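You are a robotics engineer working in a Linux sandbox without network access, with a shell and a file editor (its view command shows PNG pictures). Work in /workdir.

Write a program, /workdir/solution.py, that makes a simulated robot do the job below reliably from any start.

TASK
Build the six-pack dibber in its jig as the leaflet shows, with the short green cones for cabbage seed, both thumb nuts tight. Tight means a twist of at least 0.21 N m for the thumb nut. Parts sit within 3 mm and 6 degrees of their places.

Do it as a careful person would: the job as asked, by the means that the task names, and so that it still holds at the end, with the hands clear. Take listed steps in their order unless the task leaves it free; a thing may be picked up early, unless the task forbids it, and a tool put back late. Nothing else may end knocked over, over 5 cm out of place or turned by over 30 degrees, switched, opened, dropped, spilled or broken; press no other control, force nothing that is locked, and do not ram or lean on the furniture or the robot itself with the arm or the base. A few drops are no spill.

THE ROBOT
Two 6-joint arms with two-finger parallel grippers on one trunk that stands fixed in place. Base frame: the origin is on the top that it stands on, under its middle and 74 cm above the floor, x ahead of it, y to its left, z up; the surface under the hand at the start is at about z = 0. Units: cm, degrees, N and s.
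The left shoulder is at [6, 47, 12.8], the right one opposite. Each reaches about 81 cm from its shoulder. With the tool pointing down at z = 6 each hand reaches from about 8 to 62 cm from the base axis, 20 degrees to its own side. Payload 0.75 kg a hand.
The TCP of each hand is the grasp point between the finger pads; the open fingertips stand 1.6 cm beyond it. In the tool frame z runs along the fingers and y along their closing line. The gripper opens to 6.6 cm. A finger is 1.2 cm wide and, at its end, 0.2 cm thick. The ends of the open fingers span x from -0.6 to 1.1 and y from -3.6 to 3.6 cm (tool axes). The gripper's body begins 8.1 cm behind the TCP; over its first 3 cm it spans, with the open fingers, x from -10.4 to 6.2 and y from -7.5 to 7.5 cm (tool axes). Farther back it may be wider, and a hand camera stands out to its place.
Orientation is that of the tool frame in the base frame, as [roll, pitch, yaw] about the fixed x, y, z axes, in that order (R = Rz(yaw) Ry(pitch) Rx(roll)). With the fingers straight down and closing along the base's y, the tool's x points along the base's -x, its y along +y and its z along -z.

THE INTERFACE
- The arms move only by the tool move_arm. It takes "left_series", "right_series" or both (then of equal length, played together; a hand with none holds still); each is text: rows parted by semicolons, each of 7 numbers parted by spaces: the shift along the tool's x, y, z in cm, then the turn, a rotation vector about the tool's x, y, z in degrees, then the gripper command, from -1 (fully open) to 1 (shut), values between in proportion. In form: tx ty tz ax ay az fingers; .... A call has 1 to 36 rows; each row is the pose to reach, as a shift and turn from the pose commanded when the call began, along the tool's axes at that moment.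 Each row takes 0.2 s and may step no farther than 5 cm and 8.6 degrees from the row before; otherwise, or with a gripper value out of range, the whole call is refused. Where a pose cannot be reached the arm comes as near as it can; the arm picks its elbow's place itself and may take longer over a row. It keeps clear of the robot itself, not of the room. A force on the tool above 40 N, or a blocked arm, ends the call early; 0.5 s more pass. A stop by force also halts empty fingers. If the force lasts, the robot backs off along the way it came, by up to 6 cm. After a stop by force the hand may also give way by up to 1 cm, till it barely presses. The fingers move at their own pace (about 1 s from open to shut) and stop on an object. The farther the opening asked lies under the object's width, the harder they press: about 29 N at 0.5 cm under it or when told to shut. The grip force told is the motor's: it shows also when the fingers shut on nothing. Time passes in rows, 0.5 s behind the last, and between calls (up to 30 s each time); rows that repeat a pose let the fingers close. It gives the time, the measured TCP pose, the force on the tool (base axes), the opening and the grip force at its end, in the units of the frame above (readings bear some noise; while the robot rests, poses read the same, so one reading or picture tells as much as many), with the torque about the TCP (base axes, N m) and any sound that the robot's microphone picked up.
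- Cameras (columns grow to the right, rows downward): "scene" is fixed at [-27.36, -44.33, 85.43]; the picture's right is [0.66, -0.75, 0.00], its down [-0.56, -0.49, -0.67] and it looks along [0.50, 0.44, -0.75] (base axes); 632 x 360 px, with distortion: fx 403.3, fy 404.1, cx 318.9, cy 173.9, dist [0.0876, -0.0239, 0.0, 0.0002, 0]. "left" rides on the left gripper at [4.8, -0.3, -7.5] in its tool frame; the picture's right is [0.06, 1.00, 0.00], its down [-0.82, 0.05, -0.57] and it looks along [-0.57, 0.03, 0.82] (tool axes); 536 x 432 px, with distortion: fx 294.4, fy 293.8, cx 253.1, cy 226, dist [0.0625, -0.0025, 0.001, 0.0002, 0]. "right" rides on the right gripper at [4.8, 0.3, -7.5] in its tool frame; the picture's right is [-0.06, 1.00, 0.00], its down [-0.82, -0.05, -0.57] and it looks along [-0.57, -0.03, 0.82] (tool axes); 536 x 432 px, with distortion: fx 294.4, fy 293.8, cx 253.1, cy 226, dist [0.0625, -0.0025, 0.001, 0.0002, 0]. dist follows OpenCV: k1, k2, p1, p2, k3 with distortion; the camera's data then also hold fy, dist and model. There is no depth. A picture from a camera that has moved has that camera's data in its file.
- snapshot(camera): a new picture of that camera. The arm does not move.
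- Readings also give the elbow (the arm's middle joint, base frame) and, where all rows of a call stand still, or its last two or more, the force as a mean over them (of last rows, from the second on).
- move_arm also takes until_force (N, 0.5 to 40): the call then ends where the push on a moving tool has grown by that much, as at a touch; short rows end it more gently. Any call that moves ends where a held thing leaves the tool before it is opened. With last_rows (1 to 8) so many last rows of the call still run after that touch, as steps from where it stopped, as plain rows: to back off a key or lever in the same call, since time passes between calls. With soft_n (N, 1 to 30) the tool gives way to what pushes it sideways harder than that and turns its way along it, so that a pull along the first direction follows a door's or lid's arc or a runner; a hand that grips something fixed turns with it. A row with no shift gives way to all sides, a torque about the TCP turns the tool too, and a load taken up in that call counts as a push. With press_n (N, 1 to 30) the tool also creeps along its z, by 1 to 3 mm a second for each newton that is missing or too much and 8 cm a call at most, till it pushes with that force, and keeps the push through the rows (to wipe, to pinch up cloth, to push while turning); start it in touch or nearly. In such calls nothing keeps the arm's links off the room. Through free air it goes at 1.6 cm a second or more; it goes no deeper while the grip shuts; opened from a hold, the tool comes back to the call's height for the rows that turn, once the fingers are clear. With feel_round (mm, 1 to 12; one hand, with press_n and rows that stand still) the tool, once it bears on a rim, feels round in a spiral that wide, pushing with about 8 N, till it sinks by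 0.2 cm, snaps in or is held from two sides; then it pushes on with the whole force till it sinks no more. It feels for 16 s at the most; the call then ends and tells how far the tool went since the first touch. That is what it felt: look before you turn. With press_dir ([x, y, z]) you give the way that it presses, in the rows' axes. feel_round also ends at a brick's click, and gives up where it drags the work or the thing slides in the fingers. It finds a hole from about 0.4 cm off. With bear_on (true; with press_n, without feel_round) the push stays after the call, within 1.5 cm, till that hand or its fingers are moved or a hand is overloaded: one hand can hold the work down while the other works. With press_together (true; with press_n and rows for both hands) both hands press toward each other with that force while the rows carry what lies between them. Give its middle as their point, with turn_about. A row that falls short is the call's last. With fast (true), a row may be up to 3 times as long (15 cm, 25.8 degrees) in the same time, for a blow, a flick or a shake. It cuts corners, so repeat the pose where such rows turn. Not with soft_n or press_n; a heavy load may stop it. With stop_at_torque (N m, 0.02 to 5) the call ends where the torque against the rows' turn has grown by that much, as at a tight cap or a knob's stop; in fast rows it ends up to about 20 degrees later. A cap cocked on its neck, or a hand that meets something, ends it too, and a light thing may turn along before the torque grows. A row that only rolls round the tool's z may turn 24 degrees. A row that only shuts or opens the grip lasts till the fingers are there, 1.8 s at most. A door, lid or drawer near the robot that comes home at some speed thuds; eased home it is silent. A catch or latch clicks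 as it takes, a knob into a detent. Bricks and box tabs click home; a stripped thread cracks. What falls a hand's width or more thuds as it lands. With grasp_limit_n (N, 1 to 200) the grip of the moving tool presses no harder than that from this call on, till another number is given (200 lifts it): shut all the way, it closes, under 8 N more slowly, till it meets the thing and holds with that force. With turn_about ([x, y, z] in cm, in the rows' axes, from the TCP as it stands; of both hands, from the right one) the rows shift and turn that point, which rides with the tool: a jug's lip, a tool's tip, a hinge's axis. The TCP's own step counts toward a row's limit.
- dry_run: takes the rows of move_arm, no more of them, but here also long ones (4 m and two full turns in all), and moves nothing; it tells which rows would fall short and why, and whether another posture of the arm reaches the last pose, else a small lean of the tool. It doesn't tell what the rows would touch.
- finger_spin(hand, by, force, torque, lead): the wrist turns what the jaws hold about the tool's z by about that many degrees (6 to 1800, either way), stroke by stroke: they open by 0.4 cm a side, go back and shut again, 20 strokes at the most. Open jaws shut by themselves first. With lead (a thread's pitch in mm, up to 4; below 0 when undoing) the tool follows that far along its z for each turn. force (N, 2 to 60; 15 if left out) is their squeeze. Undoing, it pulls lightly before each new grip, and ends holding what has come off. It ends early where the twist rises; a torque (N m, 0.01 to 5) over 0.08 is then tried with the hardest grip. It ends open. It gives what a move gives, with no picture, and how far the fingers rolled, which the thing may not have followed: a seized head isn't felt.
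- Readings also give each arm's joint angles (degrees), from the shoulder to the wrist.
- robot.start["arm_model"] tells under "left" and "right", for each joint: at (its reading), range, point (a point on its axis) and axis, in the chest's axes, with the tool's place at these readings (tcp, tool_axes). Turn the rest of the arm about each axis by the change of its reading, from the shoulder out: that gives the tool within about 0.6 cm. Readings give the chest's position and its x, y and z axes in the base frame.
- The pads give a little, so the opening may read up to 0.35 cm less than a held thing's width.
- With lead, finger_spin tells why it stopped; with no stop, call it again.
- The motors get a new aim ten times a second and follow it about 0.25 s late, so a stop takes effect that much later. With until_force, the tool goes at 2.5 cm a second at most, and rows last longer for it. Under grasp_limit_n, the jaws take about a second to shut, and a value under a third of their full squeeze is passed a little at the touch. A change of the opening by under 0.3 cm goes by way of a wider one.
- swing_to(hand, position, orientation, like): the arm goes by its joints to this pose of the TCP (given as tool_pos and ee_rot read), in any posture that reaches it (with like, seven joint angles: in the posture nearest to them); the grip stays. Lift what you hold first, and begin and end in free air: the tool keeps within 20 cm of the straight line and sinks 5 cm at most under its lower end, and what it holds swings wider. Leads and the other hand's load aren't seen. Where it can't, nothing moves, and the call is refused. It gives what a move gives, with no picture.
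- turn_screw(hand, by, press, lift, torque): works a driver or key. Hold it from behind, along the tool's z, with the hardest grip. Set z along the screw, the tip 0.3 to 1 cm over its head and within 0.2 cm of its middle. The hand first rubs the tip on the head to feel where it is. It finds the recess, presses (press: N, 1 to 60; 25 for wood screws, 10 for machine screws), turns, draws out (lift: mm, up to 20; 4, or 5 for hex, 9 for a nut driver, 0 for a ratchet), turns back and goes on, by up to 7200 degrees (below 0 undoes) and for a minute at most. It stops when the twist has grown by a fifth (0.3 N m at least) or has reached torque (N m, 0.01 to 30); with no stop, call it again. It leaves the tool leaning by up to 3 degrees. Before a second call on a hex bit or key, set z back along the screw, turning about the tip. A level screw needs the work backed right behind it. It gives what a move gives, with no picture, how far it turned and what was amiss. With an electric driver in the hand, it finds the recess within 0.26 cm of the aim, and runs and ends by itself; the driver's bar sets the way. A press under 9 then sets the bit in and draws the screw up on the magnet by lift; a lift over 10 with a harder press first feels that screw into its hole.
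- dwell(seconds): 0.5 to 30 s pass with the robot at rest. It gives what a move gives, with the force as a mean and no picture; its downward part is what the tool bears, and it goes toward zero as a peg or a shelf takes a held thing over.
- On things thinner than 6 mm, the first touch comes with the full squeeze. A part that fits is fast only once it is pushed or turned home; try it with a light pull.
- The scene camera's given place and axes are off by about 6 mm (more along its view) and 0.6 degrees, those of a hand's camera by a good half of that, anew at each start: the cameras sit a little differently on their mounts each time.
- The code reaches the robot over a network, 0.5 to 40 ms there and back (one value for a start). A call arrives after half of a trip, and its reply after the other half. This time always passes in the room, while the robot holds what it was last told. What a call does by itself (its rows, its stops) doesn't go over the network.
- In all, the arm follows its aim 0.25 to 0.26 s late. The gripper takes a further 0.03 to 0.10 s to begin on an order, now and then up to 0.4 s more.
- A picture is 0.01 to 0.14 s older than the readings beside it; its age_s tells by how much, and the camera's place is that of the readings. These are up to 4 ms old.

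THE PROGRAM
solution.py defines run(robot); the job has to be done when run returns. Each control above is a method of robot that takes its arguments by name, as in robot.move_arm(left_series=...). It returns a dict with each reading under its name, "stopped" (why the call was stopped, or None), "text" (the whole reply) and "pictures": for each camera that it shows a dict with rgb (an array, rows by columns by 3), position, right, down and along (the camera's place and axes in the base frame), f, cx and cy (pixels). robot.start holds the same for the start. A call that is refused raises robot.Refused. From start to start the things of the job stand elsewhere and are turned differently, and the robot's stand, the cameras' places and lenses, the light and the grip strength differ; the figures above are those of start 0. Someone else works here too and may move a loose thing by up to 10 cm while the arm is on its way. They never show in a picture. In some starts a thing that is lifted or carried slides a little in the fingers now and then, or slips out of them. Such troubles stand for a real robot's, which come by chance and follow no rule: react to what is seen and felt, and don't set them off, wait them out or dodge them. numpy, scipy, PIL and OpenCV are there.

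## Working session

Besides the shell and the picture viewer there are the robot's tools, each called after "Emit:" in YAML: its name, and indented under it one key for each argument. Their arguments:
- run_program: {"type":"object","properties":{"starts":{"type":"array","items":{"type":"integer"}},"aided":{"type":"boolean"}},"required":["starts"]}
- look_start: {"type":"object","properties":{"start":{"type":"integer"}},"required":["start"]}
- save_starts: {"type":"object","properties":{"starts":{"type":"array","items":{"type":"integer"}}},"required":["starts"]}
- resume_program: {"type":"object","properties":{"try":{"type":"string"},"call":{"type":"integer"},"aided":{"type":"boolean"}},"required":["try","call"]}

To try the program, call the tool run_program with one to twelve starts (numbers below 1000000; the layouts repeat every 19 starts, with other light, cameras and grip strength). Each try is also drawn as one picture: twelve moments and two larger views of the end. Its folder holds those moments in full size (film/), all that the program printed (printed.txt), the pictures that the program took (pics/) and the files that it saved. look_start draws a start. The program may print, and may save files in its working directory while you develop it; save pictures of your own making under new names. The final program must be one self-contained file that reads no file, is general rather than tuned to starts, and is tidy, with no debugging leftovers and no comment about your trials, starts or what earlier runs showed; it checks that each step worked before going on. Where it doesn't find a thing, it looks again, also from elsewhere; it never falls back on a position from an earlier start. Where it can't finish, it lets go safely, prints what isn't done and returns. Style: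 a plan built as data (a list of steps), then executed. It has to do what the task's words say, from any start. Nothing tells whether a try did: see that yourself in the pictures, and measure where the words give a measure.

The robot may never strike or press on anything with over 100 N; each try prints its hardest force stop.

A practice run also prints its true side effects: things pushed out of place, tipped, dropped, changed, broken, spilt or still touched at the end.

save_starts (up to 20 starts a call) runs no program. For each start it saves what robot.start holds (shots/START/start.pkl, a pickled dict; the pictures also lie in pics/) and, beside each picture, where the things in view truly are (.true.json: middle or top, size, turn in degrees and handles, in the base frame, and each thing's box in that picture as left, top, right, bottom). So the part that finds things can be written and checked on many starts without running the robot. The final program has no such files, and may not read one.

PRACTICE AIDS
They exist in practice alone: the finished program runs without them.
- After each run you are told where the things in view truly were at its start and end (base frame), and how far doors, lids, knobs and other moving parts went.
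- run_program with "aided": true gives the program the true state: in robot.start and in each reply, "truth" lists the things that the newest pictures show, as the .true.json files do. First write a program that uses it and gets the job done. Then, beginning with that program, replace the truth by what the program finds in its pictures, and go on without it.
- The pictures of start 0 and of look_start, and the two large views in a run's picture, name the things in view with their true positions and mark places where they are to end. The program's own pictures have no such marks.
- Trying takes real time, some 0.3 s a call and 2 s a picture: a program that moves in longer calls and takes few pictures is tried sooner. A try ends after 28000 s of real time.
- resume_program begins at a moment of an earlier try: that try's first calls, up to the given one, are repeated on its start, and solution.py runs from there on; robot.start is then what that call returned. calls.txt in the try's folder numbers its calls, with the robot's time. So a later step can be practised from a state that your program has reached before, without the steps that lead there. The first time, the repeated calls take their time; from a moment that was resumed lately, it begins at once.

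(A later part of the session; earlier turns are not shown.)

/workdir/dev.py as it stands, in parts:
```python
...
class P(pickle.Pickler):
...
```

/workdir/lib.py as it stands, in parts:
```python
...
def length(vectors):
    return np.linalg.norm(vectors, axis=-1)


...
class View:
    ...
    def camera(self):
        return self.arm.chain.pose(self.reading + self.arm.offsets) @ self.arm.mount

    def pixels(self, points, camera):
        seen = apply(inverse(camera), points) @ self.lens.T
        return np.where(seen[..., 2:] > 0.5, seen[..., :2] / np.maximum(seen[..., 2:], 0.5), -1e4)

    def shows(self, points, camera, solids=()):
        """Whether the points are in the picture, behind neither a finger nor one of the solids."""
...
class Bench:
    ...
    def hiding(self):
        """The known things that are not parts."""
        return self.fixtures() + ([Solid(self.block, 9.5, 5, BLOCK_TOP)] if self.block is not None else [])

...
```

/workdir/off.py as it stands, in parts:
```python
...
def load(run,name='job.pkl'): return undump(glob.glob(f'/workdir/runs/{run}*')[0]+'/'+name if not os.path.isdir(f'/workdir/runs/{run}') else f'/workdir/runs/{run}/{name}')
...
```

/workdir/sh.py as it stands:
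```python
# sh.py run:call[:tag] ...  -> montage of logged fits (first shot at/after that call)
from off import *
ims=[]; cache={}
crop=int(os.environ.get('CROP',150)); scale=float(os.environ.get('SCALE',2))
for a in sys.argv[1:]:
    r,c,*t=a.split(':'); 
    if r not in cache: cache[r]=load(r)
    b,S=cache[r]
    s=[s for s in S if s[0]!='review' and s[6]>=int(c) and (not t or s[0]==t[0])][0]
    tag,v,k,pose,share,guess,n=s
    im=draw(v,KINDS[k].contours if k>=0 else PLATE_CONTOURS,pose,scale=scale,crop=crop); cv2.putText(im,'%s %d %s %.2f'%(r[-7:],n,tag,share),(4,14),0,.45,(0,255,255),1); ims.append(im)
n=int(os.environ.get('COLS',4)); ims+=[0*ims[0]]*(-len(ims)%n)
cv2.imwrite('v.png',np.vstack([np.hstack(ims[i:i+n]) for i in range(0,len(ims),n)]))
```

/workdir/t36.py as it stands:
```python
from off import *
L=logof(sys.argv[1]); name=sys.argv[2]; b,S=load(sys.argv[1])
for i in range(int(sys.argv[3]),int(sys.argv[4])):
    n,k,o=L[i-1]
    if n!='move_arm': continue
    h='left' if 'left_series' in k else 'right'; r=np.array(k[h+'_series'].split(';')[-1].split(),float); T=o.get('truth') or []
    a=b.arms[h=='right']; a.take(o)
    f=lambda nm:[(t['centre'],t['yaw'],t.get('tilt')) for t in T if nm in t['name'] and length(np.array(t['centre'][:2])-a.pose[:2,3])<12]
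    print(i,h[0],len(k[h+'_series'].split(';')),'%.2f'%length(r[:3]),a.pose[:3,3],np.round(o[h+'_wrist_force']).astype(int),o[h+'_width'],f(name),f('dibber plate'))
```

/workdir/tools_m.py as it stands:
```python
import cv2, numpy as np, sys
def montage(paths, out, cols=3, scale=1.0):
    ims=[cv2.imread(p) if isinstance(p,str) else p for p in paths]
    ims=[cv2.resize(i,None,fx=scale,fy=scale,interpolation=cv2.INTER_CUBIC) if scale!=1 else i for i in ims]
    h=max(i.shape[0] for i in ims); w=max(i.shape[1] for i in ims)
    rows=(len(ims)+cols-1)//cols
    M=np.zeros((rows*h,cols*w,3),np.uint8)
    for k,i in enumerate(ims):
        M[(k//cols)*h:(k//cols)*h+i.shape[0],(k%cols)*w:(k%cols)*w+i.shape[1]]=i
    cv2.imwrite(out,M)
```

View /workdir/v.png

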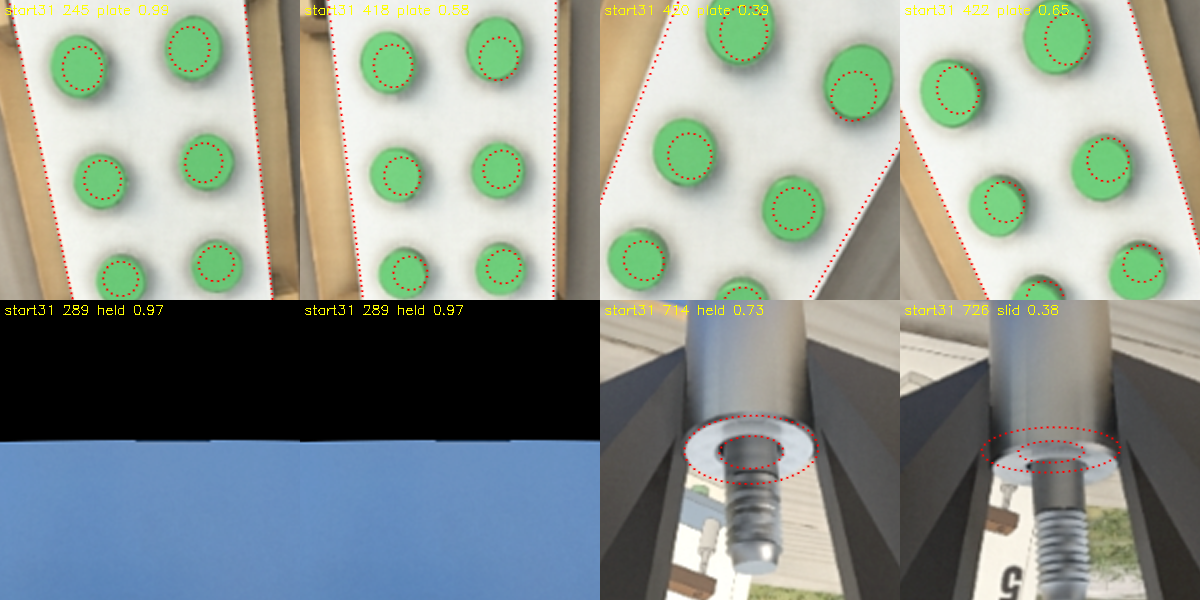

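```bash
cd /workdir && python3 t36.py 027_start31 keeper 18 60 | cut -c1-220;  python3 t36.py 027_start31 keeper 140 160 | cut -c1-220; python3 t36.py 027_start31 spacer 455 492 | cut -c1-220
```

```text
18 r 3 0.25 [39.83 -5.1  17.43] [-11 -12  -6] 5.53 [([40.1, -4.9, 16.3], -90.0, 0)] [([40.0, -5.1, 9.7], -90.0, 0)]
19 r 3 0.11 [39.77 -5.03 17.44] [-4 -4 -2] 5.53 [([40.1, -4.9, 16.3], -90.0, 0)] [([40.0, -5.1, 9.7], -90.0, 0)]
20 r 3 0.42 [39.72 -4.93 17.02] [-2 -1  1] 5.53 [([40.0, -4.7, 15.9], -90.0, 0)] [([40.0, -5.1, 9.7], -90.0, 0)]
21 r 3 0.36 [39.83 -5.01 17.24] [-5 -6 -2] 5.53 [([40.1, -4.8, 16.1], -90.0, 0)] [([40.0, -5.1, 9.7], -90.0, 0)]
22 r 3 1.04 [39.78 -4.93 16.97] [13 13  2] 5.53 [([40.1, -4.8, 15.8], -90.0, 0)] [([40.0, -5.1, 9.7], -90.0, 0)]
23 r 3 0.17 [39.74 -4.88 17.07] [15 16  3] 5.53 [([40.0, -4.7, 15.9], -90.0, 0)] [([40.0, -5.1, 9.7], -90.0, 0)]
24 r 3 0.15 [39.63 -4.97 17.08] [11 12  1] 5.53 [([39.9, -4.8, 15.9], -90.0, 0)] [([40.0, -5.1, 9.7], -90.0, 0)]
25 r 2 0.00 [39.48 -5.36 15.58] [3 2 2] 5.53 [([39.8, -5.2, 14.5], -89.0, 7)] [([40.0, -5.1, 9.7], -90.0, 0)]
27 r 3 0.61 [39.48 -5.34 16.39] [-10 -11  -6] 5.53 [([39.8, -5.2, 15.3], -89.0, 7)] [([40.0, -5.1, 9.7], -90.0, 0)]
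30 r 4 0.50 [39.54 -4.89 17.28] [-14 -16  -7] 5.53 [([39.8, -4.8, 16.1], -90.0, 0)] [([40.0, -5.1, 9.7], -90.0, 0)]
31 r 3 0.07 [39.55 -4.87 17.28] [ -7 -10  -4] 5.53 [([39.8, -4.8, 16.1], -90.0, 0)] [([40.0, -5.1, 9.7], -90.0, 0)]
32 r 3 0.06 [39.65 -4.77 17.07] [-12 -14  -7] 5.53 [([39.9, -4.7, 15.9], -90.0, 0)] [([40.0, -5.1, 9.7], -90.0, 0)]
33 r 2 0.00 [39.63 -5.2  14.98] [8 9 2] 5.53 [([39.9, -5.1, 13.9], -90.0, 1)] [([40.0, -5.1, 9.7], -90.0, 0)]
35 r 2 0.00 [39.87 -5.27  8.44] [-2  2 11] 5.53 [([40.1, -5.2, 7.4], -90.0, 1)] [([40.1, -5.1, 9.7], -90.0, 0)]
37 r 12 9.25 [40.98 -6.19 16.53] [-13 -13  -8] 5.53 [([41.2, -6.1, 15.4], -91.0, 1)] [([41.2, -6.1, 10.7], -91.0, 0)]
40 r 4 2.42 [40.16 -5.15 16.92] [-2 -2 -6] 5.53 [([40.5, -5.1, 15.8], -90.0, 0)] [([40.8, -5.3, 10.7], -90.0, 3)]
41 r 3 0.15 [40.05 -5.04 16.98] [ 7  6 -2] 5.53 [([40.3, -4.9, 15.9], -90.0, 0)] [([40.7, -5.1, 10.7], -90.0, 3)]
42 r 3 0.16 [39.81 -4.93 17.25] [-4 -4 -6] 5.53 [([40.1, -4.8, 16.2], -90.0, 0)] [([40.2, -4.9, 10.2], -90.0, 7)]
43 r 3 0.41 [39.99 -4.87 17.24] [ 4  4 -2] 5.53 [([40.3, -4.8, 16.2], -90.0, 0)] [([40.1, -5.0, 10.2], -90.0, 7)]
44 r 3 0.43 [39.9  -5.15 17.33] [-6 -8 -5] 5.53 [([40.2, -5.1, 16.2], -90.0, 0)] [([40.1, -4.9, 10.1], -90.0, 7)]
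45 r 3 0.72 [40.05 -5.01 17.13] [4 4 3] 5.53 [([40.3, -4.9, 16.0], -90.0, 0)] [([40.1, -4.9, 10.1], -90.0, 7)]
46 r 2 0.00 [39.46 -4.98 16.85] [-11 -13   0] 5.53 [([39.7, -4.9, 15.8], -90.0, 0)] [([40.1, -4.9, 10.1], -90.0, 7)]
48 r 3 0.95 [39.48 -4.91 16.96] [-10 -12  -5] 5.53 [([39.8, -4.8, 15.9], -90.0, 1)] [([40.1, -4.9, 10.1], -90.0, 7)]
51 r 3 0.59 [39.77 -5.   17.04] [-11 -12  -6] 5.53 [([40.1, -4.9, 16.0], -90.0, 0)] [([40.1, -4.9, 10.1], -90.0, 7)]
52 r 3 0.12 [39.91 -4.86 17.08] [-2  0 -1] 5.53 [([40.2, -4.8, 16.1], -90.0, 0)] [([40.1, -4.9, 10.1], -90.0, 7)]
53 r 3 0.90 [39.9  -5.   16.96] [14 17  5] 5.53 [([40.2, -4.9, 15.9], -90.0, 0)] [([40.1, -4.9, 10.1], -90.0, 7)]
54 r 3 0.48 [40.07 -5.22 17.14] [-1 -1 -6] 5.53 [([40.4, -5.1, 16.1], -90.0, 0)] [([40.1, -4.9, 10.1], -90.0, 7)]
55 r 3 1.28 [40.06 -4.98 17.19] [-13 -13  -7] 5.53 [([40.3, -4.9, 16.2], -90.0, 0)] [([40.1, -4.9, 10.1], -90.0, 7)]
56 r 2 0.00 [39.88 -4.59 16.83] [ 6  3 18] 5.53 [([40.2, -4.5, 15.9], -91.0, 1)] [([40.0, -4.9, 10.1], -90.0, 7)]
58 r 3 0.65 [39.83 -4.58 16.84] [ -7 -10   2] 5.53 [([40.1, -4.4, 15.9], -91.0, 1)] [([40.0, -4.9, 10.1], -90.0, 7)]
140 r 3 0.18 [39.93 -5.13 16.42] [-4 -4  0] 5.53 [([40.2, -4.8, 15.9], -90.0, 1)] [([40.0, -4.9, 10.1], -90.0, 7)]
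141 r 3 0.74 [40.01 -5.13 16.53] [ 0 -1 -2] 5.53 [([40.3, -4.9, 16.0], -90.0, 0)] [([40.0, -4.9, 10.1], -90.0, 7)]
142 r 2 0.00 [40.47 -4.54 16.35] [-6 -1 10] 5.53 [([40.8, -4.2, 15.9], -89.0, 1)] [([40.0, -4.9, 10.1], -90.0, 7)]
144 r 3 1.24 [41.02 -5.19 16.36] [-6 -4  2] 5.53 [([41.3, -4.9, 15.9], -89.0, 0)] [([40.0, -4.9, 10.1], -90.0, 7)]
147 r 4 1.45 [40.01 -5.44 16.37] [13 11  1] 5.53 [([40.3, -5.1, 15.9], -90.0, 0)] [([40.0, -4.9, 10.1], -90.0, 7)]
148 r 3 0.13 [39.82 -5.46 16.36] [12 12  2] 5.53 [([40.1, -5.1, 15.9], -90.0, 1)] [([40.0, -4.9, 10.1], -90.0, 7)]
149 r 3 0.54 [39.86 -5.5  16.45] [ 6  5 -4] 5.53 [([40.1, -5.2, 16.0], -90.0, 1)] [([40.0, -4.9, 10.1], -90.0, 7)]
150 r 3 0.10 [39.75 -5.4  16.61] [ 8  7 -3] 5.53 [([40.0, -5.1, 16.2], -90.0, 0)] [([40.0, -4.9, 10.1], -90.0, 7)]
151 r 2 0.00 [40.17 -6.26 16.3 ] [ 9  8 12] 5.53 [([40.4, -5.9, 15.9], -89.0, 1)] [([40.0, -4.9, 10.1], -90.0, 7)]
153 r 3 0.60 [39.99 -6.37 16.3 ] [-1 -1  2] 5.53 [([40.3, -6.0, 15.9], -90.0, 1)] [([40.0, -4.9, 10.1], -90.0, 7)]
156 r 4 1.43 [40.23 -5.57 16.45] [-10  -8  -4] 5.53 [([40.5, -5.2, 16.0], -90.0, 0)] [([40.0, -4.9, 10.1], -90.0, 7)]
157 r 3 0.16 [40.35 -5.42 16.56] [-8 -8 -4] 5.53 [([40.6, -5.1, 16.2], -90.0, 0)] [([40.0, -4.9, 10.1], -90.0, 7)]
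158 r 3 0.82 [40.21 -5.42 16.33] [11 10  1] 5.53 [([40.5, -5.1, 15.9], -90.0, 1)] [([40.0, -4.9, 10.1], -90.0, 7)]
159 r 4 1.34 [40.12 -5.46 17.13] [ 1  0 -6] 5.53 [([40.4, -5.2, 16.7], -90.0, 1)] [([40.0, -4.9, 10.1], -90.0, 7)]
455 r 12 21.41 [38.85  1.22 21.91] [12 18  6] 1.76 [([39.1, 1.0, 20.1], 8.0, 1)] [([40.1, -5.1, 9.7], -90.0, 0)]
456 r 5 4.19 [39.46  2.33 19.27] [ -8 -13  -4] 1.76 [([39.8, 2.1, 17.5], 9.0, 0)] [([40.1, -5.1, 9.7], -90.0, 0)]
458 r 3 0.09 [39.61  2.38 19.41] [ -9 -15  -6] 1.76 [([39.9, 2.2, 17.6], 8.0, 1)] [([40.1, -5.1, 9.7], -90.0, 0)]
459 r 3 0.35 [39.7   2.35 19.18] [4 6 4] 1.76 [([40.0, 2.1, 17.4], 8.0, 1)] [([40.1, -5.1, 9.7], -90.0, 0)]
460 r 3 1.47 [39.53  2.39 19.14] [ 8 12  2] 1.76 [([39.9, 2.2, 17.3], 9.0, 0)] [([40.1, -5.1, 9.7], -90.0, 0)]
461 r 3 0.19 [39.68  2.4  19.2 ] [11 17  4] 1.76 [([40.0, 2.2, 17.4], 9.0, 1)] [([40.1, -5.1, 9.7], -90.0, 0)]
462 r 3 0.17 [39.67  1.99 19.2 ] [-1 -3 -5] 1.76 [([40.0, 1.7, 17.4], 8.0, 1)] [([40.1, -5.1, 9.7], -90.0, 0)]
463 r 3 1.22 [39.67  2.36 19.46] [ -9 -15  -6] 1.76 [([40.0, 2.1, 17.7], 9.0, 1)] [([40.1, -5.1, 9.7], -90.0, 0)]
464 r 3 0.46 [39.61  2.22 19.15] [ -7 -11  -4] 1.76 [([39.9, 2.0, 17.4], 8.0, 0)] [([40.1, -5.1, 9.7], -90.0, 0)]
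465 r 2 0.00 [39.73  2.52 11.63] [-4 -6  5] 1.76 [([40.0, 2.3, 9.9], 10.0, 1)] [([40.0, -5.1, 9.7], -90.0, 0)]
467 r 11 8.35 [39.5   2.32 19.41] [-10 -14  -6] 1.76 [([39.8, 2.1, 17.6], 8.0, 0)] [([40.0, -5.0, 9.7], -90.0, 0)]
470 r 3 1.12 [39.45  2.26 19.23] [ 8 12  2] 1.76 [([39.8, 2.0, 17.4], 8.0, 1)] [([40.0, -5.0, 9.7], -90.0, 0)]
471 r 2 0.00 [39.57  2.47 12.84] [-4 -9 -2] 1.76 [([39.9, 2.3, 11.1], 9.0, 1)] [([39.9, -5.1, 9.7], -90.0, 0)]
473 r 2 0.00 [39.62  2.42 11.48] [-2  0 11] 1.76 [([39.9, 2.2, 9.7], 10.0, 1)] [([39.9, -5.1, 9.7], -90.0, 0)]
475 r 11 7.95 [39.61  2.14 16.16] [ 4 10 -4] 1.76 [([40.2, 2.0, 14.3], 6.0, 6)] [([40.1, -5.2, 10.4], -92.0, 4)]
478 r 6 3.14 [39.56  2.08 18.97] [ 5  8 -2] 1.76 [([40.2, 2.0, 17.2], 7.0, 9)] [([40.2, -5.0, 10.2], -92.0, 3)]
479 r 3 0.16 [39.57  2.07 19.01] [ 2  6 -3] 1.76 [([40.2, 2.0, 17.2], 7.0, 9)] [([40.2, -5.0, 10.2], -93.0, 3)]
480 r 3 0.14 [39.64  2.09 19.35] [ 6 10 -1] 1.76 [([40.3, 2.0, 17.5], 7.0, 9)] [([40.3, -5.0, 10.2], -93.0, 4)]
481 r 3 0.11 [39.57  2.11 19.47] [ 5  9 -2] 1.76 [([40.3, 2.1, 17.6], 7.0, 10)] [([40.2, -4.9, 10.2], -93.0, 3)]
482 r 3 1.00 [39.49  2.1  19.39] [-2 -7 -4] 1.76 [([40.2, 2.1, 17.6], 7.0, 9)] [([40.3, -4.9, 10.2], -93.0, 3)]
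483 r 2 0.00 [39.28  2.33 12.69] [0 1 2] 1.76 [([39.8, 2.3, 10.9], 8.0, 1)] [([39.8, -5.1, 9.7], -90.0, 1)]
485 r 7 5.20 [39.22  1.9  14.62] [ 0  2 -9] 1.76 [([39.7, 1.8, 12.8], 7.0, 4)] [([39.8, -5.5, 10.9], -90.0, 6)]
487 r 11 18.06 [40.29  2.89 11.9 ] [6 9 4] 1.78 [([40.5, 2.5, 10.2], 40.0, 4)] [([40.4, -4.9, 10.0], -90.0, 4)]
488 r 25 8.91 [39.99  2.88 11.67] [-4 -4 -1] 1.76 [([40.2, 2.5, 10.0], 40.0, 2)] [([40.2, -4.9, 9.7], -90.0, 1)]
489 r 2 0.00 [40.01  2.9  11.77] [ -8 -10  -3] 2.75 [([40.1, 2.4, 9.9], 36.0, 0)] [([40.1, -4.9, 9.7], -90.0, 0)]
490 r 11 8.32 [40.1   2.85 20.18] [ -9 -11  -5] 2.75 [([40.1, 2.4, 9.9], 36.0, 0)] [([40.1, -4.9, 9.7], -90.0, 0)]
```

```bash
cd /workdir && cat ed.py | head -30; for s in 26 28 29 30 31 36 37 39 40 41 42 43; do echo "== $s"; grep -h "Setback\|stopped\|Sound\|sound" runs/025_start$s/out.txt | grep -v "it sank" | cut -c1-170 | head -14; done
```

```text
def sub(f,a,b,n=1):
    s=open('/workdir/src/'+f).read(); assert s.count(a)==n,(f,s.count(a),a); open('/workdir/src/'+f,'w').write(s.replace(a,b))
def between(f,a,b,new):
    s=open('/workdir/src/'+f).read(); assert s.count(a)==1,(f,s.count(a),a); i=s.index(a); j=s.index(b,i+len(a)) if b else len(s); open('/workdir/src/'+f,'w').write(s[:i]+new+s[j:])
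== 26
Setback in 'set the six short green cones in the plate': the short cone is not in its place
Setback in 'set the six short green cones in the plate': the short cone is not where it was
== 28
Setback in 'lay the handle on the spacers': the handle has left the grip
  [734] move_arm: stopped in row 16 (left hand): the torque grew by the amount asked; the commanded pose is now the measured one []
== 29
  [239] move_arm: stopped in row 19 (right hand): the held thing left the tool; the commanded pose is now the measured one []
  [239] stopped in row 19 (right hand): the held thing left the tool; the commanded pose is now the measured one
Setback in 'lay the keeper plate on the cones': stopped in row 19 (right hand): the held thing left the tool; the commanded pose is now the measured one
Setback in 'lay the keeper plate on the cones': the keeper plate does not go into its place
Setback in 'lay the keeper plate on the cones': the keeper plate is not where it was
Setback in 'lay the keeper plate on the cones': the keeper plate is not where it was
Setback in 'lay the keeper plate on the cones': the keeper plate is not where it was
Setback in 'lay the keeper plate on the cones': the keeper plate does not go into its place
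Setback in 'slide the two spacers onto the studs': the spacer is not where it was
Setback in 'slide the two spacers onto the studs': a spacer is not to be seen
Setback in 'slide the two spacers onto the studs': a spacer is not to be seen
Setback in 'slide the two spacers onto the studs': a spacer is not to be seen
Setback in 'slide the two spacers onto the studs': a spacer is not to be seen
Setback in 'slide the two spacers onto the studs': a spacer is not to be seen
== 30
== 31
Setback in 'set the six short green cones in the plate': the short cone is not where it was
Setback in 'lay the keeper plate on the cones': the keeper plate does not go into its place
Setback in 'lay the keeper plate on the cones': the keeper plate does not go into its place
Setback in 'lay the handle on the spacers': the handle does not go into its place
Setback in 'lay the handle on the spacers': the handle does not go into its place
  [1681] move_arm: stopped in row 3 (left hand): the torque grew by the amount asked; the commanded pose is now the measured one []
== 36
Setback in 'slide the two spacers onto the studs': the spacer sits badly in the fingers
Setback in 'slide the two spacers onto the studs': the spacer sits badly in the fingers
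Setback in 'slide the two spacers onto the studs': the spacer sits badly in the fingers
Setback in 'slide the two spacers onto the studs': the spacer sits badly in the fingers
Setback in 'slide the two spacers onto the studs': the spacer sits badly in the fingers
Setback in 'slide the two spacers onto the studs': the spacer sits badly in the fingers
== 37
Setback in 'set the six short green cones in the plate': a short cone had to be pushed out into the open
Setback in 'set the six short green cones in the plate': a short cone had to be pushed out into the open
Setback in 'lay the handle on the spacers': the handle is not where it was
== 39
  [217] move_arm: stopped in row 1 (right hand): the force on the tool passed its limit at 40 N (the readings are from after the stop); the commanded pose is now the meas
== 40
  [233] move_arm: stopped in row 6 (right hand): the held thing left the tool; the commanded pose is now the measured one []
Setback in 'lay the keeper plate on the cones': the keeper plate did not come along
Setback in 'start the two thumb nuts': the thumb nut sits badly in the fingers
== 41
Setback in 'set the six short green cones in the plate': the short cone is not where it was
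Setback in 'set the six short green cones in the plate': a short cone had to be pushed out into the open
Setback in 'set the six short green cones in the plate': a short cone had to be pushed out into the open
Setback in 'set the six short green cones in the plate': a short cone had to be pushed out into the open
Setback in 'set the six short green cones in the plate': the short cone is not where it was
Setback in 'set the six short green cones in the plate': a short cone had to be pushed out into the open
Setback in 'set the six short green cones in the plate': a short cone had to be pushed out into the open
Setback in 'set the six short green cones in the plate': a short cone had to be pushed out into the open
Setback in 'set the six short green cones in the plate': a short cone is not to be seen
Setback in 'set the six short green cones in the plate': the short cone is not where it was
Setback in 'set the six short green cones in the plate': the short cone is not where it was
Setback in 'set the six short green cones in the plate': a short cone is not to be seen
Setback in 'set the six short green cones in the plate': a short cone is not to be seen
Setback in 'set the six short green cones in the plate': a short cone is not to be seen
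== 42
Setback in 'start the two thumb nuts': the thumb nut sits badly in the fingers
Setback in 'start the two thumb nuts': the thumb nut sits badly in the fingers
Setback in 'start the two thumb nuts': the thumb nut sits badly in the fingers
== 43
Setback in 'set the six short green cones in the plate': the short cone is not where it was
```

```bash
cd /workdir && grep -n -B7 "sits badly" runs/025_start36/out.txt | grep -v parts | sed 's/  */ /g' | cut -c1-130 | head -60; grep -n -B7 "\] the thumb nut sits badly" runs/025_start42/out.txt runs/025_start40/out.txt | grep -v parts | sed 's/  */ /g; s/runs.025_//' | cut -c1-150
```

```text
91- placed 0.98 [-0.04 -0.13 -0.06 0.05 0.29 0. ]
92-[299] spacer [ 54.62 -20.37 1.9 ] 0 right tilt -45 cost 2.5 seat 1 
93- [301] plate 0.99 166 [ 0.04 -0.04 0. 0. 0. 0.32]
94- before 0.96 [-0.02 -0.11 0. 0. 0. 0. ]
95- before 0.9 [ 0.02 -0.01 0. 0. 0. 0. ]
96- held 0.0 [ 0. -0. 0. -0. -0. -0.]
97- slid 0.29 [ -0.06 -0.03 0.04 0.32 -11.6 0.03]
98: [311] the spacer sits badly in the fingers
100:Setback in 'slide the two spacers onto the studs': the spacer sits badly in the fingers
101-[324] spacer [ 54.71 -20.44 1.98] 0 right tilt -45 cost 2.8 seat 1 
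102- [326] plate 1.00 170 [ 0.01 -0.02 0. 0. 0. 0.03]
103- before 0.96 [-0.14 -0.09 0. 0. 0. 0. ]
104- before 0.9 [-0.09 0.01 0. 0. 0. 0. ]
105- held 0.0 [ 0. 0. 0. -0. 0. -0.]
106- slid 0.51 [-0.15 -0.01 0.13 1.37 -8.67 0.12]
107: [337] the spacer sits badly in the fingers
109:Setback in 'slide the two spacers onto the studs': the spacer sits badly in the fingers
110-[350] spacer [ 54.78 -20.44 1.96] 0 right tilt -45 cost 2.8 seat 1 
111- [353] plate 0.99 180 [ 0.01 -0.07 0. 0. 0. 0.05]
112- before 0.64 [-0.07 -0.08 0. 0. 0. -0. ]
113- before 0.74 [-0.09 0.08 0. 0. 0. -0. ]
114- held 0.0 [ 0. 0. 0. 0. -0. -0.]
115- slid 0.37 [ -0.23 -0. 0.02 1.82 -15.84 0.16]
116: [361] the spacer sits badly in the fingers
118:Setback in 'slide the two spacers onto the studs': the spacer sits badly in the fingers
119-[374] spacer [ 54.86 -20.35 1.99] 0 right tilt -45 cost 2.7 seat 1 
120- [376] plate 1.00 167 [ 0.02 0.07 0. 0. 0. -0.08]
121- before 0.7 [-0.16 -0.05 0. 0. 0. 0. ]
122- before 0.69 [-0.11 0.07 0. 0. 0. 0. ]
123- held 0.0 [ 0. -0. 0. -0. -0. -0.]
124- slid 0.38 [ 0.17 0.02 0.02 -0.52 -3.44 -0.05]
125: [383] the spacer sits badly in the fingers
127:Setback in 'slide the two spacers onto the studs': the spacer sits badly in the fingers
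128-[395] spacer [ 55.03 -20.1 1.97] 0 right tilt -45 cost 2.9 seat 1 
129- [397] plate 1.00 176 [ 0. -0.01 0. 0. 0. -0.01]
130- before 0.68 [-0.14 -0.05 0. 0. 0. 0. ]
131- before 0.67 [-0.12 0.01 0. 0. 0. 0. ]
132- held 0.0 [-0. 0. 0. -0. 0. -0.]
133- slid 0.35 [-0.1 -0.02 -0.07 -0.16 -6.72 -0.01]
134: [405] the spacer sits badly in the fingers
136:Setback in 'slide the two spacers onto the studs': the spacer sits badly in the fingers
137-[418] spacer [ 55.04 -19.87 1.96] 0 right tilt -45 cost 2.9 seat 1 
138- [420] plate 1.00 164 [-0.01 0. 0. 0. 0. 0.02]
139- before 0.96 [-0.08 -0.15 0. 0. 0. 0. ]
140- before 0.81 [-0.1 0.03 0. 0. 0. 0. ]
141- held 0.0 [-0. 0. 0. 0. 0. 0.]
142- slid 0.32 [ -0.27 0.07 0.06 -0.41 -11.92 -0.04]
143: [429] the spacer sits badly in the fingers
145:Setback in 'slide the two spacers onto the studs': the spacer sits badly in the fingers
start42/out.txt-157-[459] thumb nut [50.92 -1.43 0.87] 0 right tilt 20 cost 9.9 seat 1 
start42/out.txt-158- [462] plate 0.99 150 [-0.06 -0.08 0. 0. 0. -0.38]
start42/out.txt-159- before 0.88 [-0.07 -0.01 0. 0. 0. -0. ]
start42/out.txt-160- before 0.83 [ 0.03 0.04 0. 0. 0. -0. ]
start42/out.txt-161- held 0.81 [-0.13 0.02 0. -0. 0. -0. ]
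start42/out.txt-162- held 0.51 [ 0. 0.01 0. 0. 0. -0. ]
start42/out.txt-163- slid 0.65 [ 0.14 0.06 0.19 0.02 -17.74 0. ]
start42/out.txt:164: [474] the thumb nut sits badly in the fingers
--
start42/out.txt-168-[490] thumb nut [50.82 -1.35 0.91] 0 right tilt 20 cost 10.1 seat 1 
start42/out.txt-169- [493] plate 1.00 166 [-0.02 0. 0. 0. 0. -0.07]
start42/out.txt-170- before 0.81 [-0.08 -0. 0. 0. 0. -0. ]
start42/out.txt-171- before 0.8 [ 0.05 0.01 0. 0. 0. -0. ]
start42/out.txt-172- held 0.79 [-0.14 0.04 -0. 0. -0. -0. ]
start42/out.txt-173- held 0.5 [ 0.01 0. -0. -0. 0. -0. ]
start42/out.txt-174- slid 0.66 [ 0.2 0.03 0.31 -0.58 -24.17 -0.05]
start42/out.txt:175: [508] the thumb nut sits badly in the fingers
--
start42/out.txt-179-[525] thumb nut [50.87 -1.31 0.9 ] 0 right tilt 20 cost 10.6 seat 1 
start42/out.txt-180- [528] plate 1.00 172 [-0.01 -0.01 0. 0. 0. 0.02]
start42/out.txt-181- before 0.79 [-0.06 -0.04 0. 0. 0. -0. ]
start42/out.txt-182- before 0.84 [ 0.01 -0. 0. 0. 0. -0. ]
start42/out.txt-183- held 0.81 [-0.16 0.04 0. 0. -0. 0. ]
start42/out.txt-184- held 0.54 [ 0.01 0.01 -0. 0. 0. 0. ]
start42/out.txt-185- slid 0.67 [ 0.21 0.04 0.28 -0.45 -23.46 -0.04]
start42/out.txt:186: [539] the thumb nut sits badly in the fingers
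--
start40/out.txt-182- [497] plate 1.00 156 [0.13 0.06 0. 0. 0. 0.06]
start40/out.txt-183- before 0.75 [0.07 0.06 0. 0. 0. 0. ]
start40/out.txt-184- before 0.81 [-0.02 0.04 0. 0. 0. 0. ]
start40/out.txt-185- held 0.85 [ 0. 0.13 0. -0. -0. -0. ]
start40/out.txt-186- held 0.9 [-0.01 0.01 0. -0. -0. -0. ]
start40/out.txt-187- held 0.75 [-0.25 0.05 0. 0. 0. 0. ]
start40/out.txt-188- slid 0.92 [-0.01 -0. -0.37 -0.39 -3.73 -0.03]
start40/out.txt:189: [510] the thumb nut sits badly in the fingers
```

```bash
cd /workdir && CROP=190 SCALE=1.6 python3 sh.py 025_start36:308:before 025_start36:311:held 025_start36:337:slid 025_start36:440:held 025_start42:470:before 025_start42:472:held 025_start42:474:held 025_start42:474:slid 025_start40:505:held 025_start40:510:held 025_start40:510:slid 025_start42:555:held; python3 t36.py 025_start42 nut 468 476 | cut -c1-180;  python3 t36.py 025_start40 nut 502 512 | cut -c1-180; grep "spacer \[" runs/025_start36/out.txt | tail -3; grep "nut \[" runs/025_start42/out.txt | head -7
```

```text
469 r 5 2.05 [50.82 -2.04  2.46] [-11 -11   2] 4.22 [([51.2, -1.6, 0.9], 97.0, 0)] [([40.0, -5.1, 9.7], -90.0, 0)]
470 r 3 0.69 [50.74 -1.98  2.26] [-3 -2  3] 4.22 [([51.2, -1.6, 0.9], 97.0, 0)] [([40.0, -5.1, 9.7], -90.0, 0)]
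471 r 2 0.00 [50.74 -1.98  2.24] [-3 -3  4] 3.03 [([51.1, -1.6, 0.9], 96.0, 0)] [([40.0, -5.1, 9.7], -90.0, 0)]
473 r 6 4.98 [50.69 -1.95  4.71] [ 3  2 -5] 3.03 [([51.0, -1.5, 3.4], 96.0, 1)] [([40.0, -5.1, 9.7], -90.0, 0)]
475 r 19 15.77 [47.51 -4.71 20.32] [13 12  2] 3.03 [([47.8, -4.2, 19.0], 98.0, 1), ([39.9, -12.5, 15.4], 171.0, 0)] [([40.0, -5.1, 9.7], -90.0, 0)]
502 r 5 2.37 [19.34  2.08  2.3 ] [0 0 4] 4.21 [([18.7, 2.1, 0.9], 179.0, 0)] []
503 r 2 0.00 [19.33  2.09  2.27] [1 1 8] 3.0 [([18.7, 2.2, 0.9], 179.0, 0)] []
505 r 6 4.62 [19.37  2.06  4.81] [ 2  3 -6] 3.0 [([18.7, 2.1, 3.5], 179.0, 1)] []
507 r 20 18.42 [25.78 -0.95 21.94] [ 1  3 -4] 3.0 [([25.9, -1.0, 20.2], -51.0, 0)] [([30.1, -9.9, 9.7], -90.0, 0)]
508 r 19 4.95 [29.3  -3.79 20.27] [ 8 14  4] 3.0 [([29.3, -3.3, 18.5], 30.0, 0)] [([30.1, -9.9, 9.7], -90.0, 0)]
509 r 5 4.04 [29.94 -2.75 17.95] [-2 -3  1] 3.0 [([30.0, -2.3, 16.2], 30.0, 0)] [([30.1, -9.9, 9.7], -90.0, 0)]
511 r 16 14.52 [28.22 -5.99 30.3 ] [5 9 1] 3.0 [([28.2, -5.5, 28.5], 30.0, 0), ([30.1, -17.3, 15.5], -2.0, 0)] [([30.1, -9.9, 9.7], -90.0, 0)]
[395] spacer [ 55.03 -20.1    1.97] 0 right tilt -45 cost 2.9 seat 1 
[418] spacer [ 55.04 -19.87   1.96] 0 right tilt -45 cost 2.9 seat 1 
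[442] spacer [ 55.16 -19.92   1.96] 0 right tilt 45 cost 3.6 seat 1 
[435] thumb nut [26.76 -6.81  0.89] 0 right tilt 0 cost 0.0 seat 0 
[459] thumb nut [50.92 -1.43  0.87] 0 right tilt 20 cost 9.9 seat 1 
[490] thumb nut [50.82 -1.35  0.91] 0 right tilt 20 cost 10.1 seat 1 
[525] thumb nut [50.87 -1.31  0.9 ] 0 right tilt 20 cost 10.6 seat 1 
[556] thumb nut [50.74 -1.21  0.89] 0 right tilt -20 cost 11.8 seat 1 
[583] thumb nut [ 39.73 -12.32  15.1 ] 0 right tilt 0 cost 330.0 seat 0 
[840] thumb nut [39.77  2.48 15.55] 0 left tilt -20 cost 135.0 seat 1 
```

View /workdir/v.png

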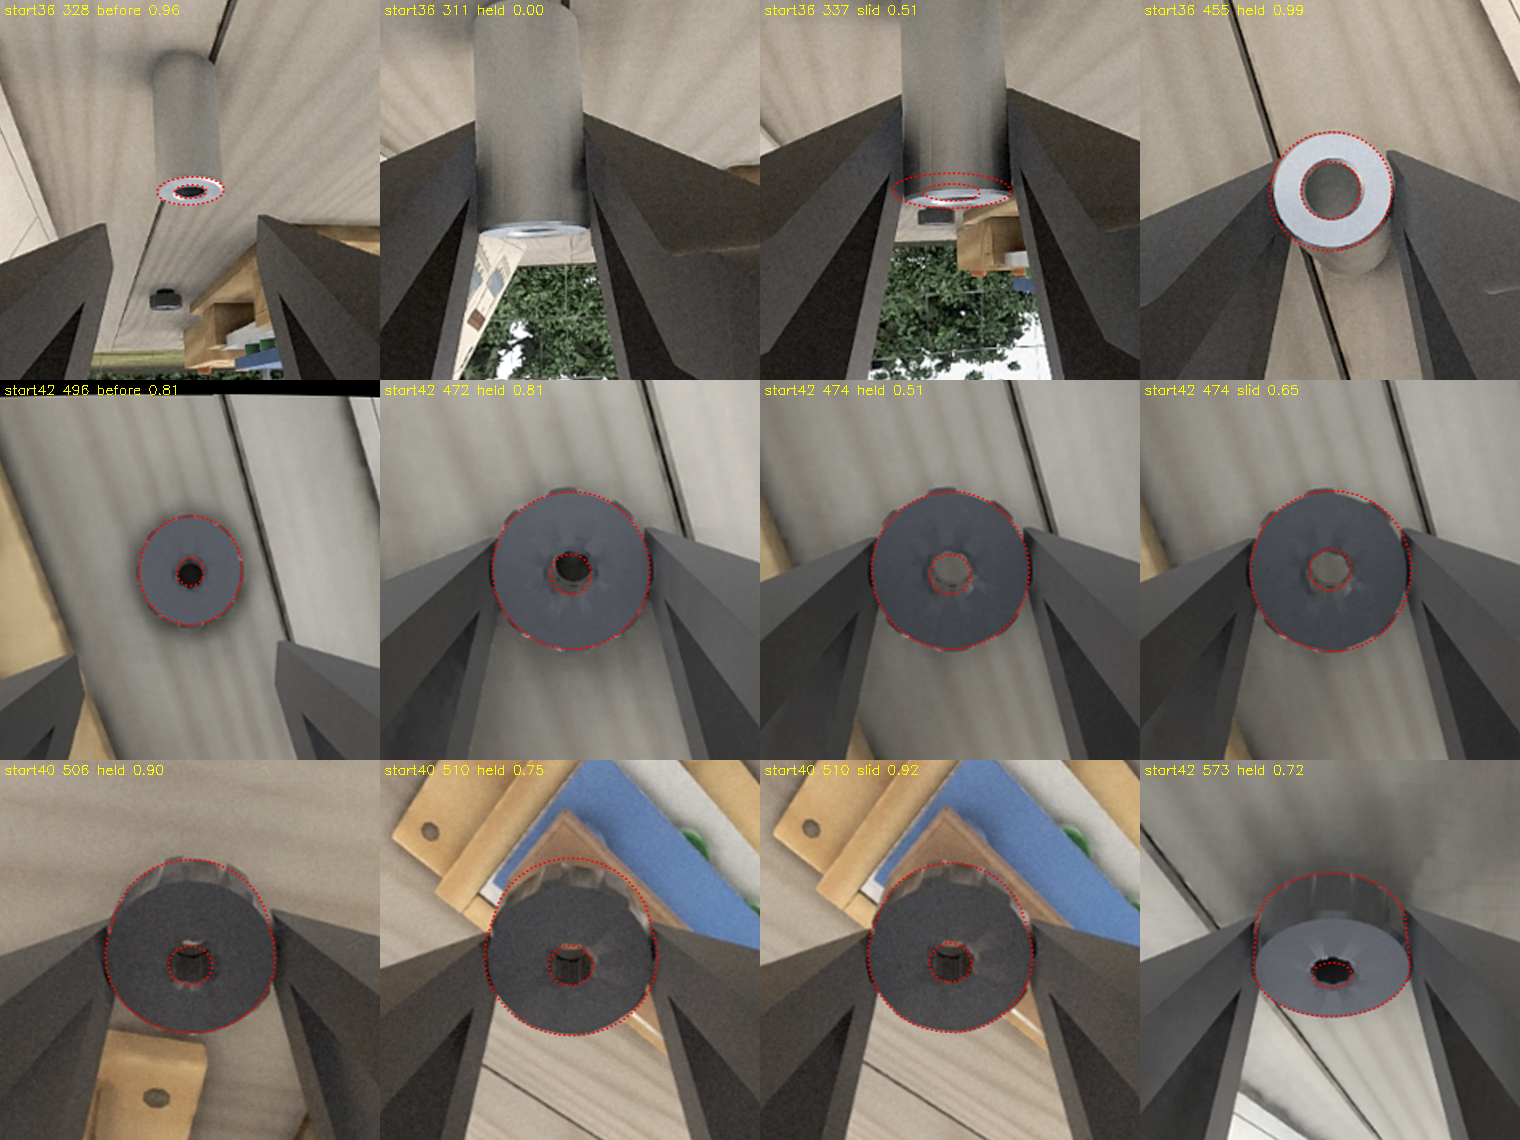

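```bash
cd /workdir && cat off.py; cat > t60.py <<'E'
# crops round a point from the review views of a run
from off import *
b,S=load(sys.argv[1]); P=np.array(eval(sys.argv[2]),float); lo=int(sys.argv[3]); ims=[]; seen=set()
R=float(os.environ.get('R',5))
for s in S:
    if s[0]!='review' or s[3]<lo: continue
    for v in s[1]:
        if id(v) in seen or not v.shows(P[None],v.camera,b.hiding())[0]: continue
        seen.add(id(v)); d=length(v.camera[:3,3]-P); c=v.pixels(P,v.camera); h=R*294/d
        M=np.array([[h/75,0,c[0]-h],[0,h/75,c[1]-h]]); im=cv2.warpAffine(v.rgb,M,(150,150),flags=cv2.WARP_INVERSE_MAP|cv2.INTER_CUBIC)[...,::-1].copy()
        cv2.putText(im,'%d d%d'%(s[3],d),(2,12),0,.4,(0,0,255),1); ims.append(im)
ims=ims[:24]; ims+=[0*ims[0]]*(-len(ims)%8)
cv2.imwrite('v.png',np.vstack([np.hstack(ims[i:i+8]) for i in range(0,len(ims),8)]))
E
R=4 python3 t60.py 025_start29 "(6.9,-13.9,1)" 240
```

```text
# offline helpers: from off import *
import sys, json, glob, os
src=''.join(open(f).read() for f in sorted(glob.glob('/workdir/src/*.py')))+open('/workdir/dev.py').read()
exec(compile(src,'lib.py','exec'))
from tools_m import montage
def load(run,name='job.pkl'): return undump(glob.glob(f'/workdir/runs/{run}*')[0]+'/'+name if not os.path.isdir(f'/workdir/runs/{run}') else f'/workdir/runs/{run}/{name}')
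def logof(run): return pickle.load(open(f'/workdir/runs/{run}/log.pkl','rb'))
def truth(k):
    T={}
    for f in glob.glob(f'/workdir/shots/{k%19}/pics/*.true.json'):
        d=json.load(open(f)); d=d if isinstance(d,list) else d.get('things',d)
        for t in d: T[(t['name'],tuple(t['centre']))]=t
    return list(T.values())
def colour_chart(views,chart,z,solids=()):
    pts=np.dstack([chart.grid,np.full(chart.grid.shape[:2],z)]); tot=0; W=0
    for v in views:
        cam=v.camera; sh=v.shows(pts.reshape(-1,3),cam,solids).reshape(pts.shape[:2]); d=length(pts-cam[:3,3]); w=sh*((cam[2,3]-z)/d)**3*np.minimum(35/d,1.3)**2
        tot=tot+w[...,None]*v.colours(v.pixels(pts,cam))/v.arm.bench_colour*[140,130,115]; W=W+w
    return (tot/np.maximum(W,.02)[...,None]).clip(0,255).astype(np.uint8)[::-1,::-1,::-1].copy()
def grey(a): return cv2.cvtColor((np.clip(a,0,1)*255).astype(np.uint8)[::-1,::-1].copy(),cv2.COLOR_GRAY2BGR)
def draw(view,contours=(),pose=None,trace=None,scale=1,crop=None,gam=.8):
    im=cv2.resize((255*(view.rgb[...,::-1]/255.)**gam).astype(np.uint8),None,fx=scale,fy=scale,interpolation=cv2.INTER_CUBIC); cam=view.camera; U=[]
    for _,c,loc,_ in (view.outlines(contours,inverse(pose)@cam) if contours else []):
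        if len(loc):
            u=(view.pixels(apply(pose,loc),cam)+.5)*scale-.5; U.append(u)
            for p in u: cv2.circle(im,tuple((p*16).round().astype(int)),8,(0,0,255),-1,cv2.LINE_AA,4)
    if crop:
        c=(np.concatenate(U).mean(0) if U else np.array(im.shape[1::-1])/2).astype(int); im=cv2.copyMakeBorder(im,crop,crop,crop,crop,0); c=c.clip(0,np.array(im.shape[1::-1])-2*crop)
        im=im[c[1]:c[1]+2*crop,c[0]:c[0]+2*crop]
    return im

def old(run):
    j=load(run)
    for a in j.arms:
        if not hasattr(a,'nominal'): a.chain=a.nominal=Chain(a.side)
    j.jig,m=calibrate(j.arms,j.plate_traces,j.jig); j.block=None; j.block=find_block(j.views,j.hiding(),j.jig)
    return j

_undump=undump
def undump(name,robot=None):
    o=_undump(name,robot); b=o[0] if isinstance(o,tuple) else o
    for a in getattr(b,'arms',[]):
        for c in (a.chain,a.nominal):
            if not hasattr(c,'base'): c.base=frame(c.shoulder)
    return o
Solid.alike=False
```

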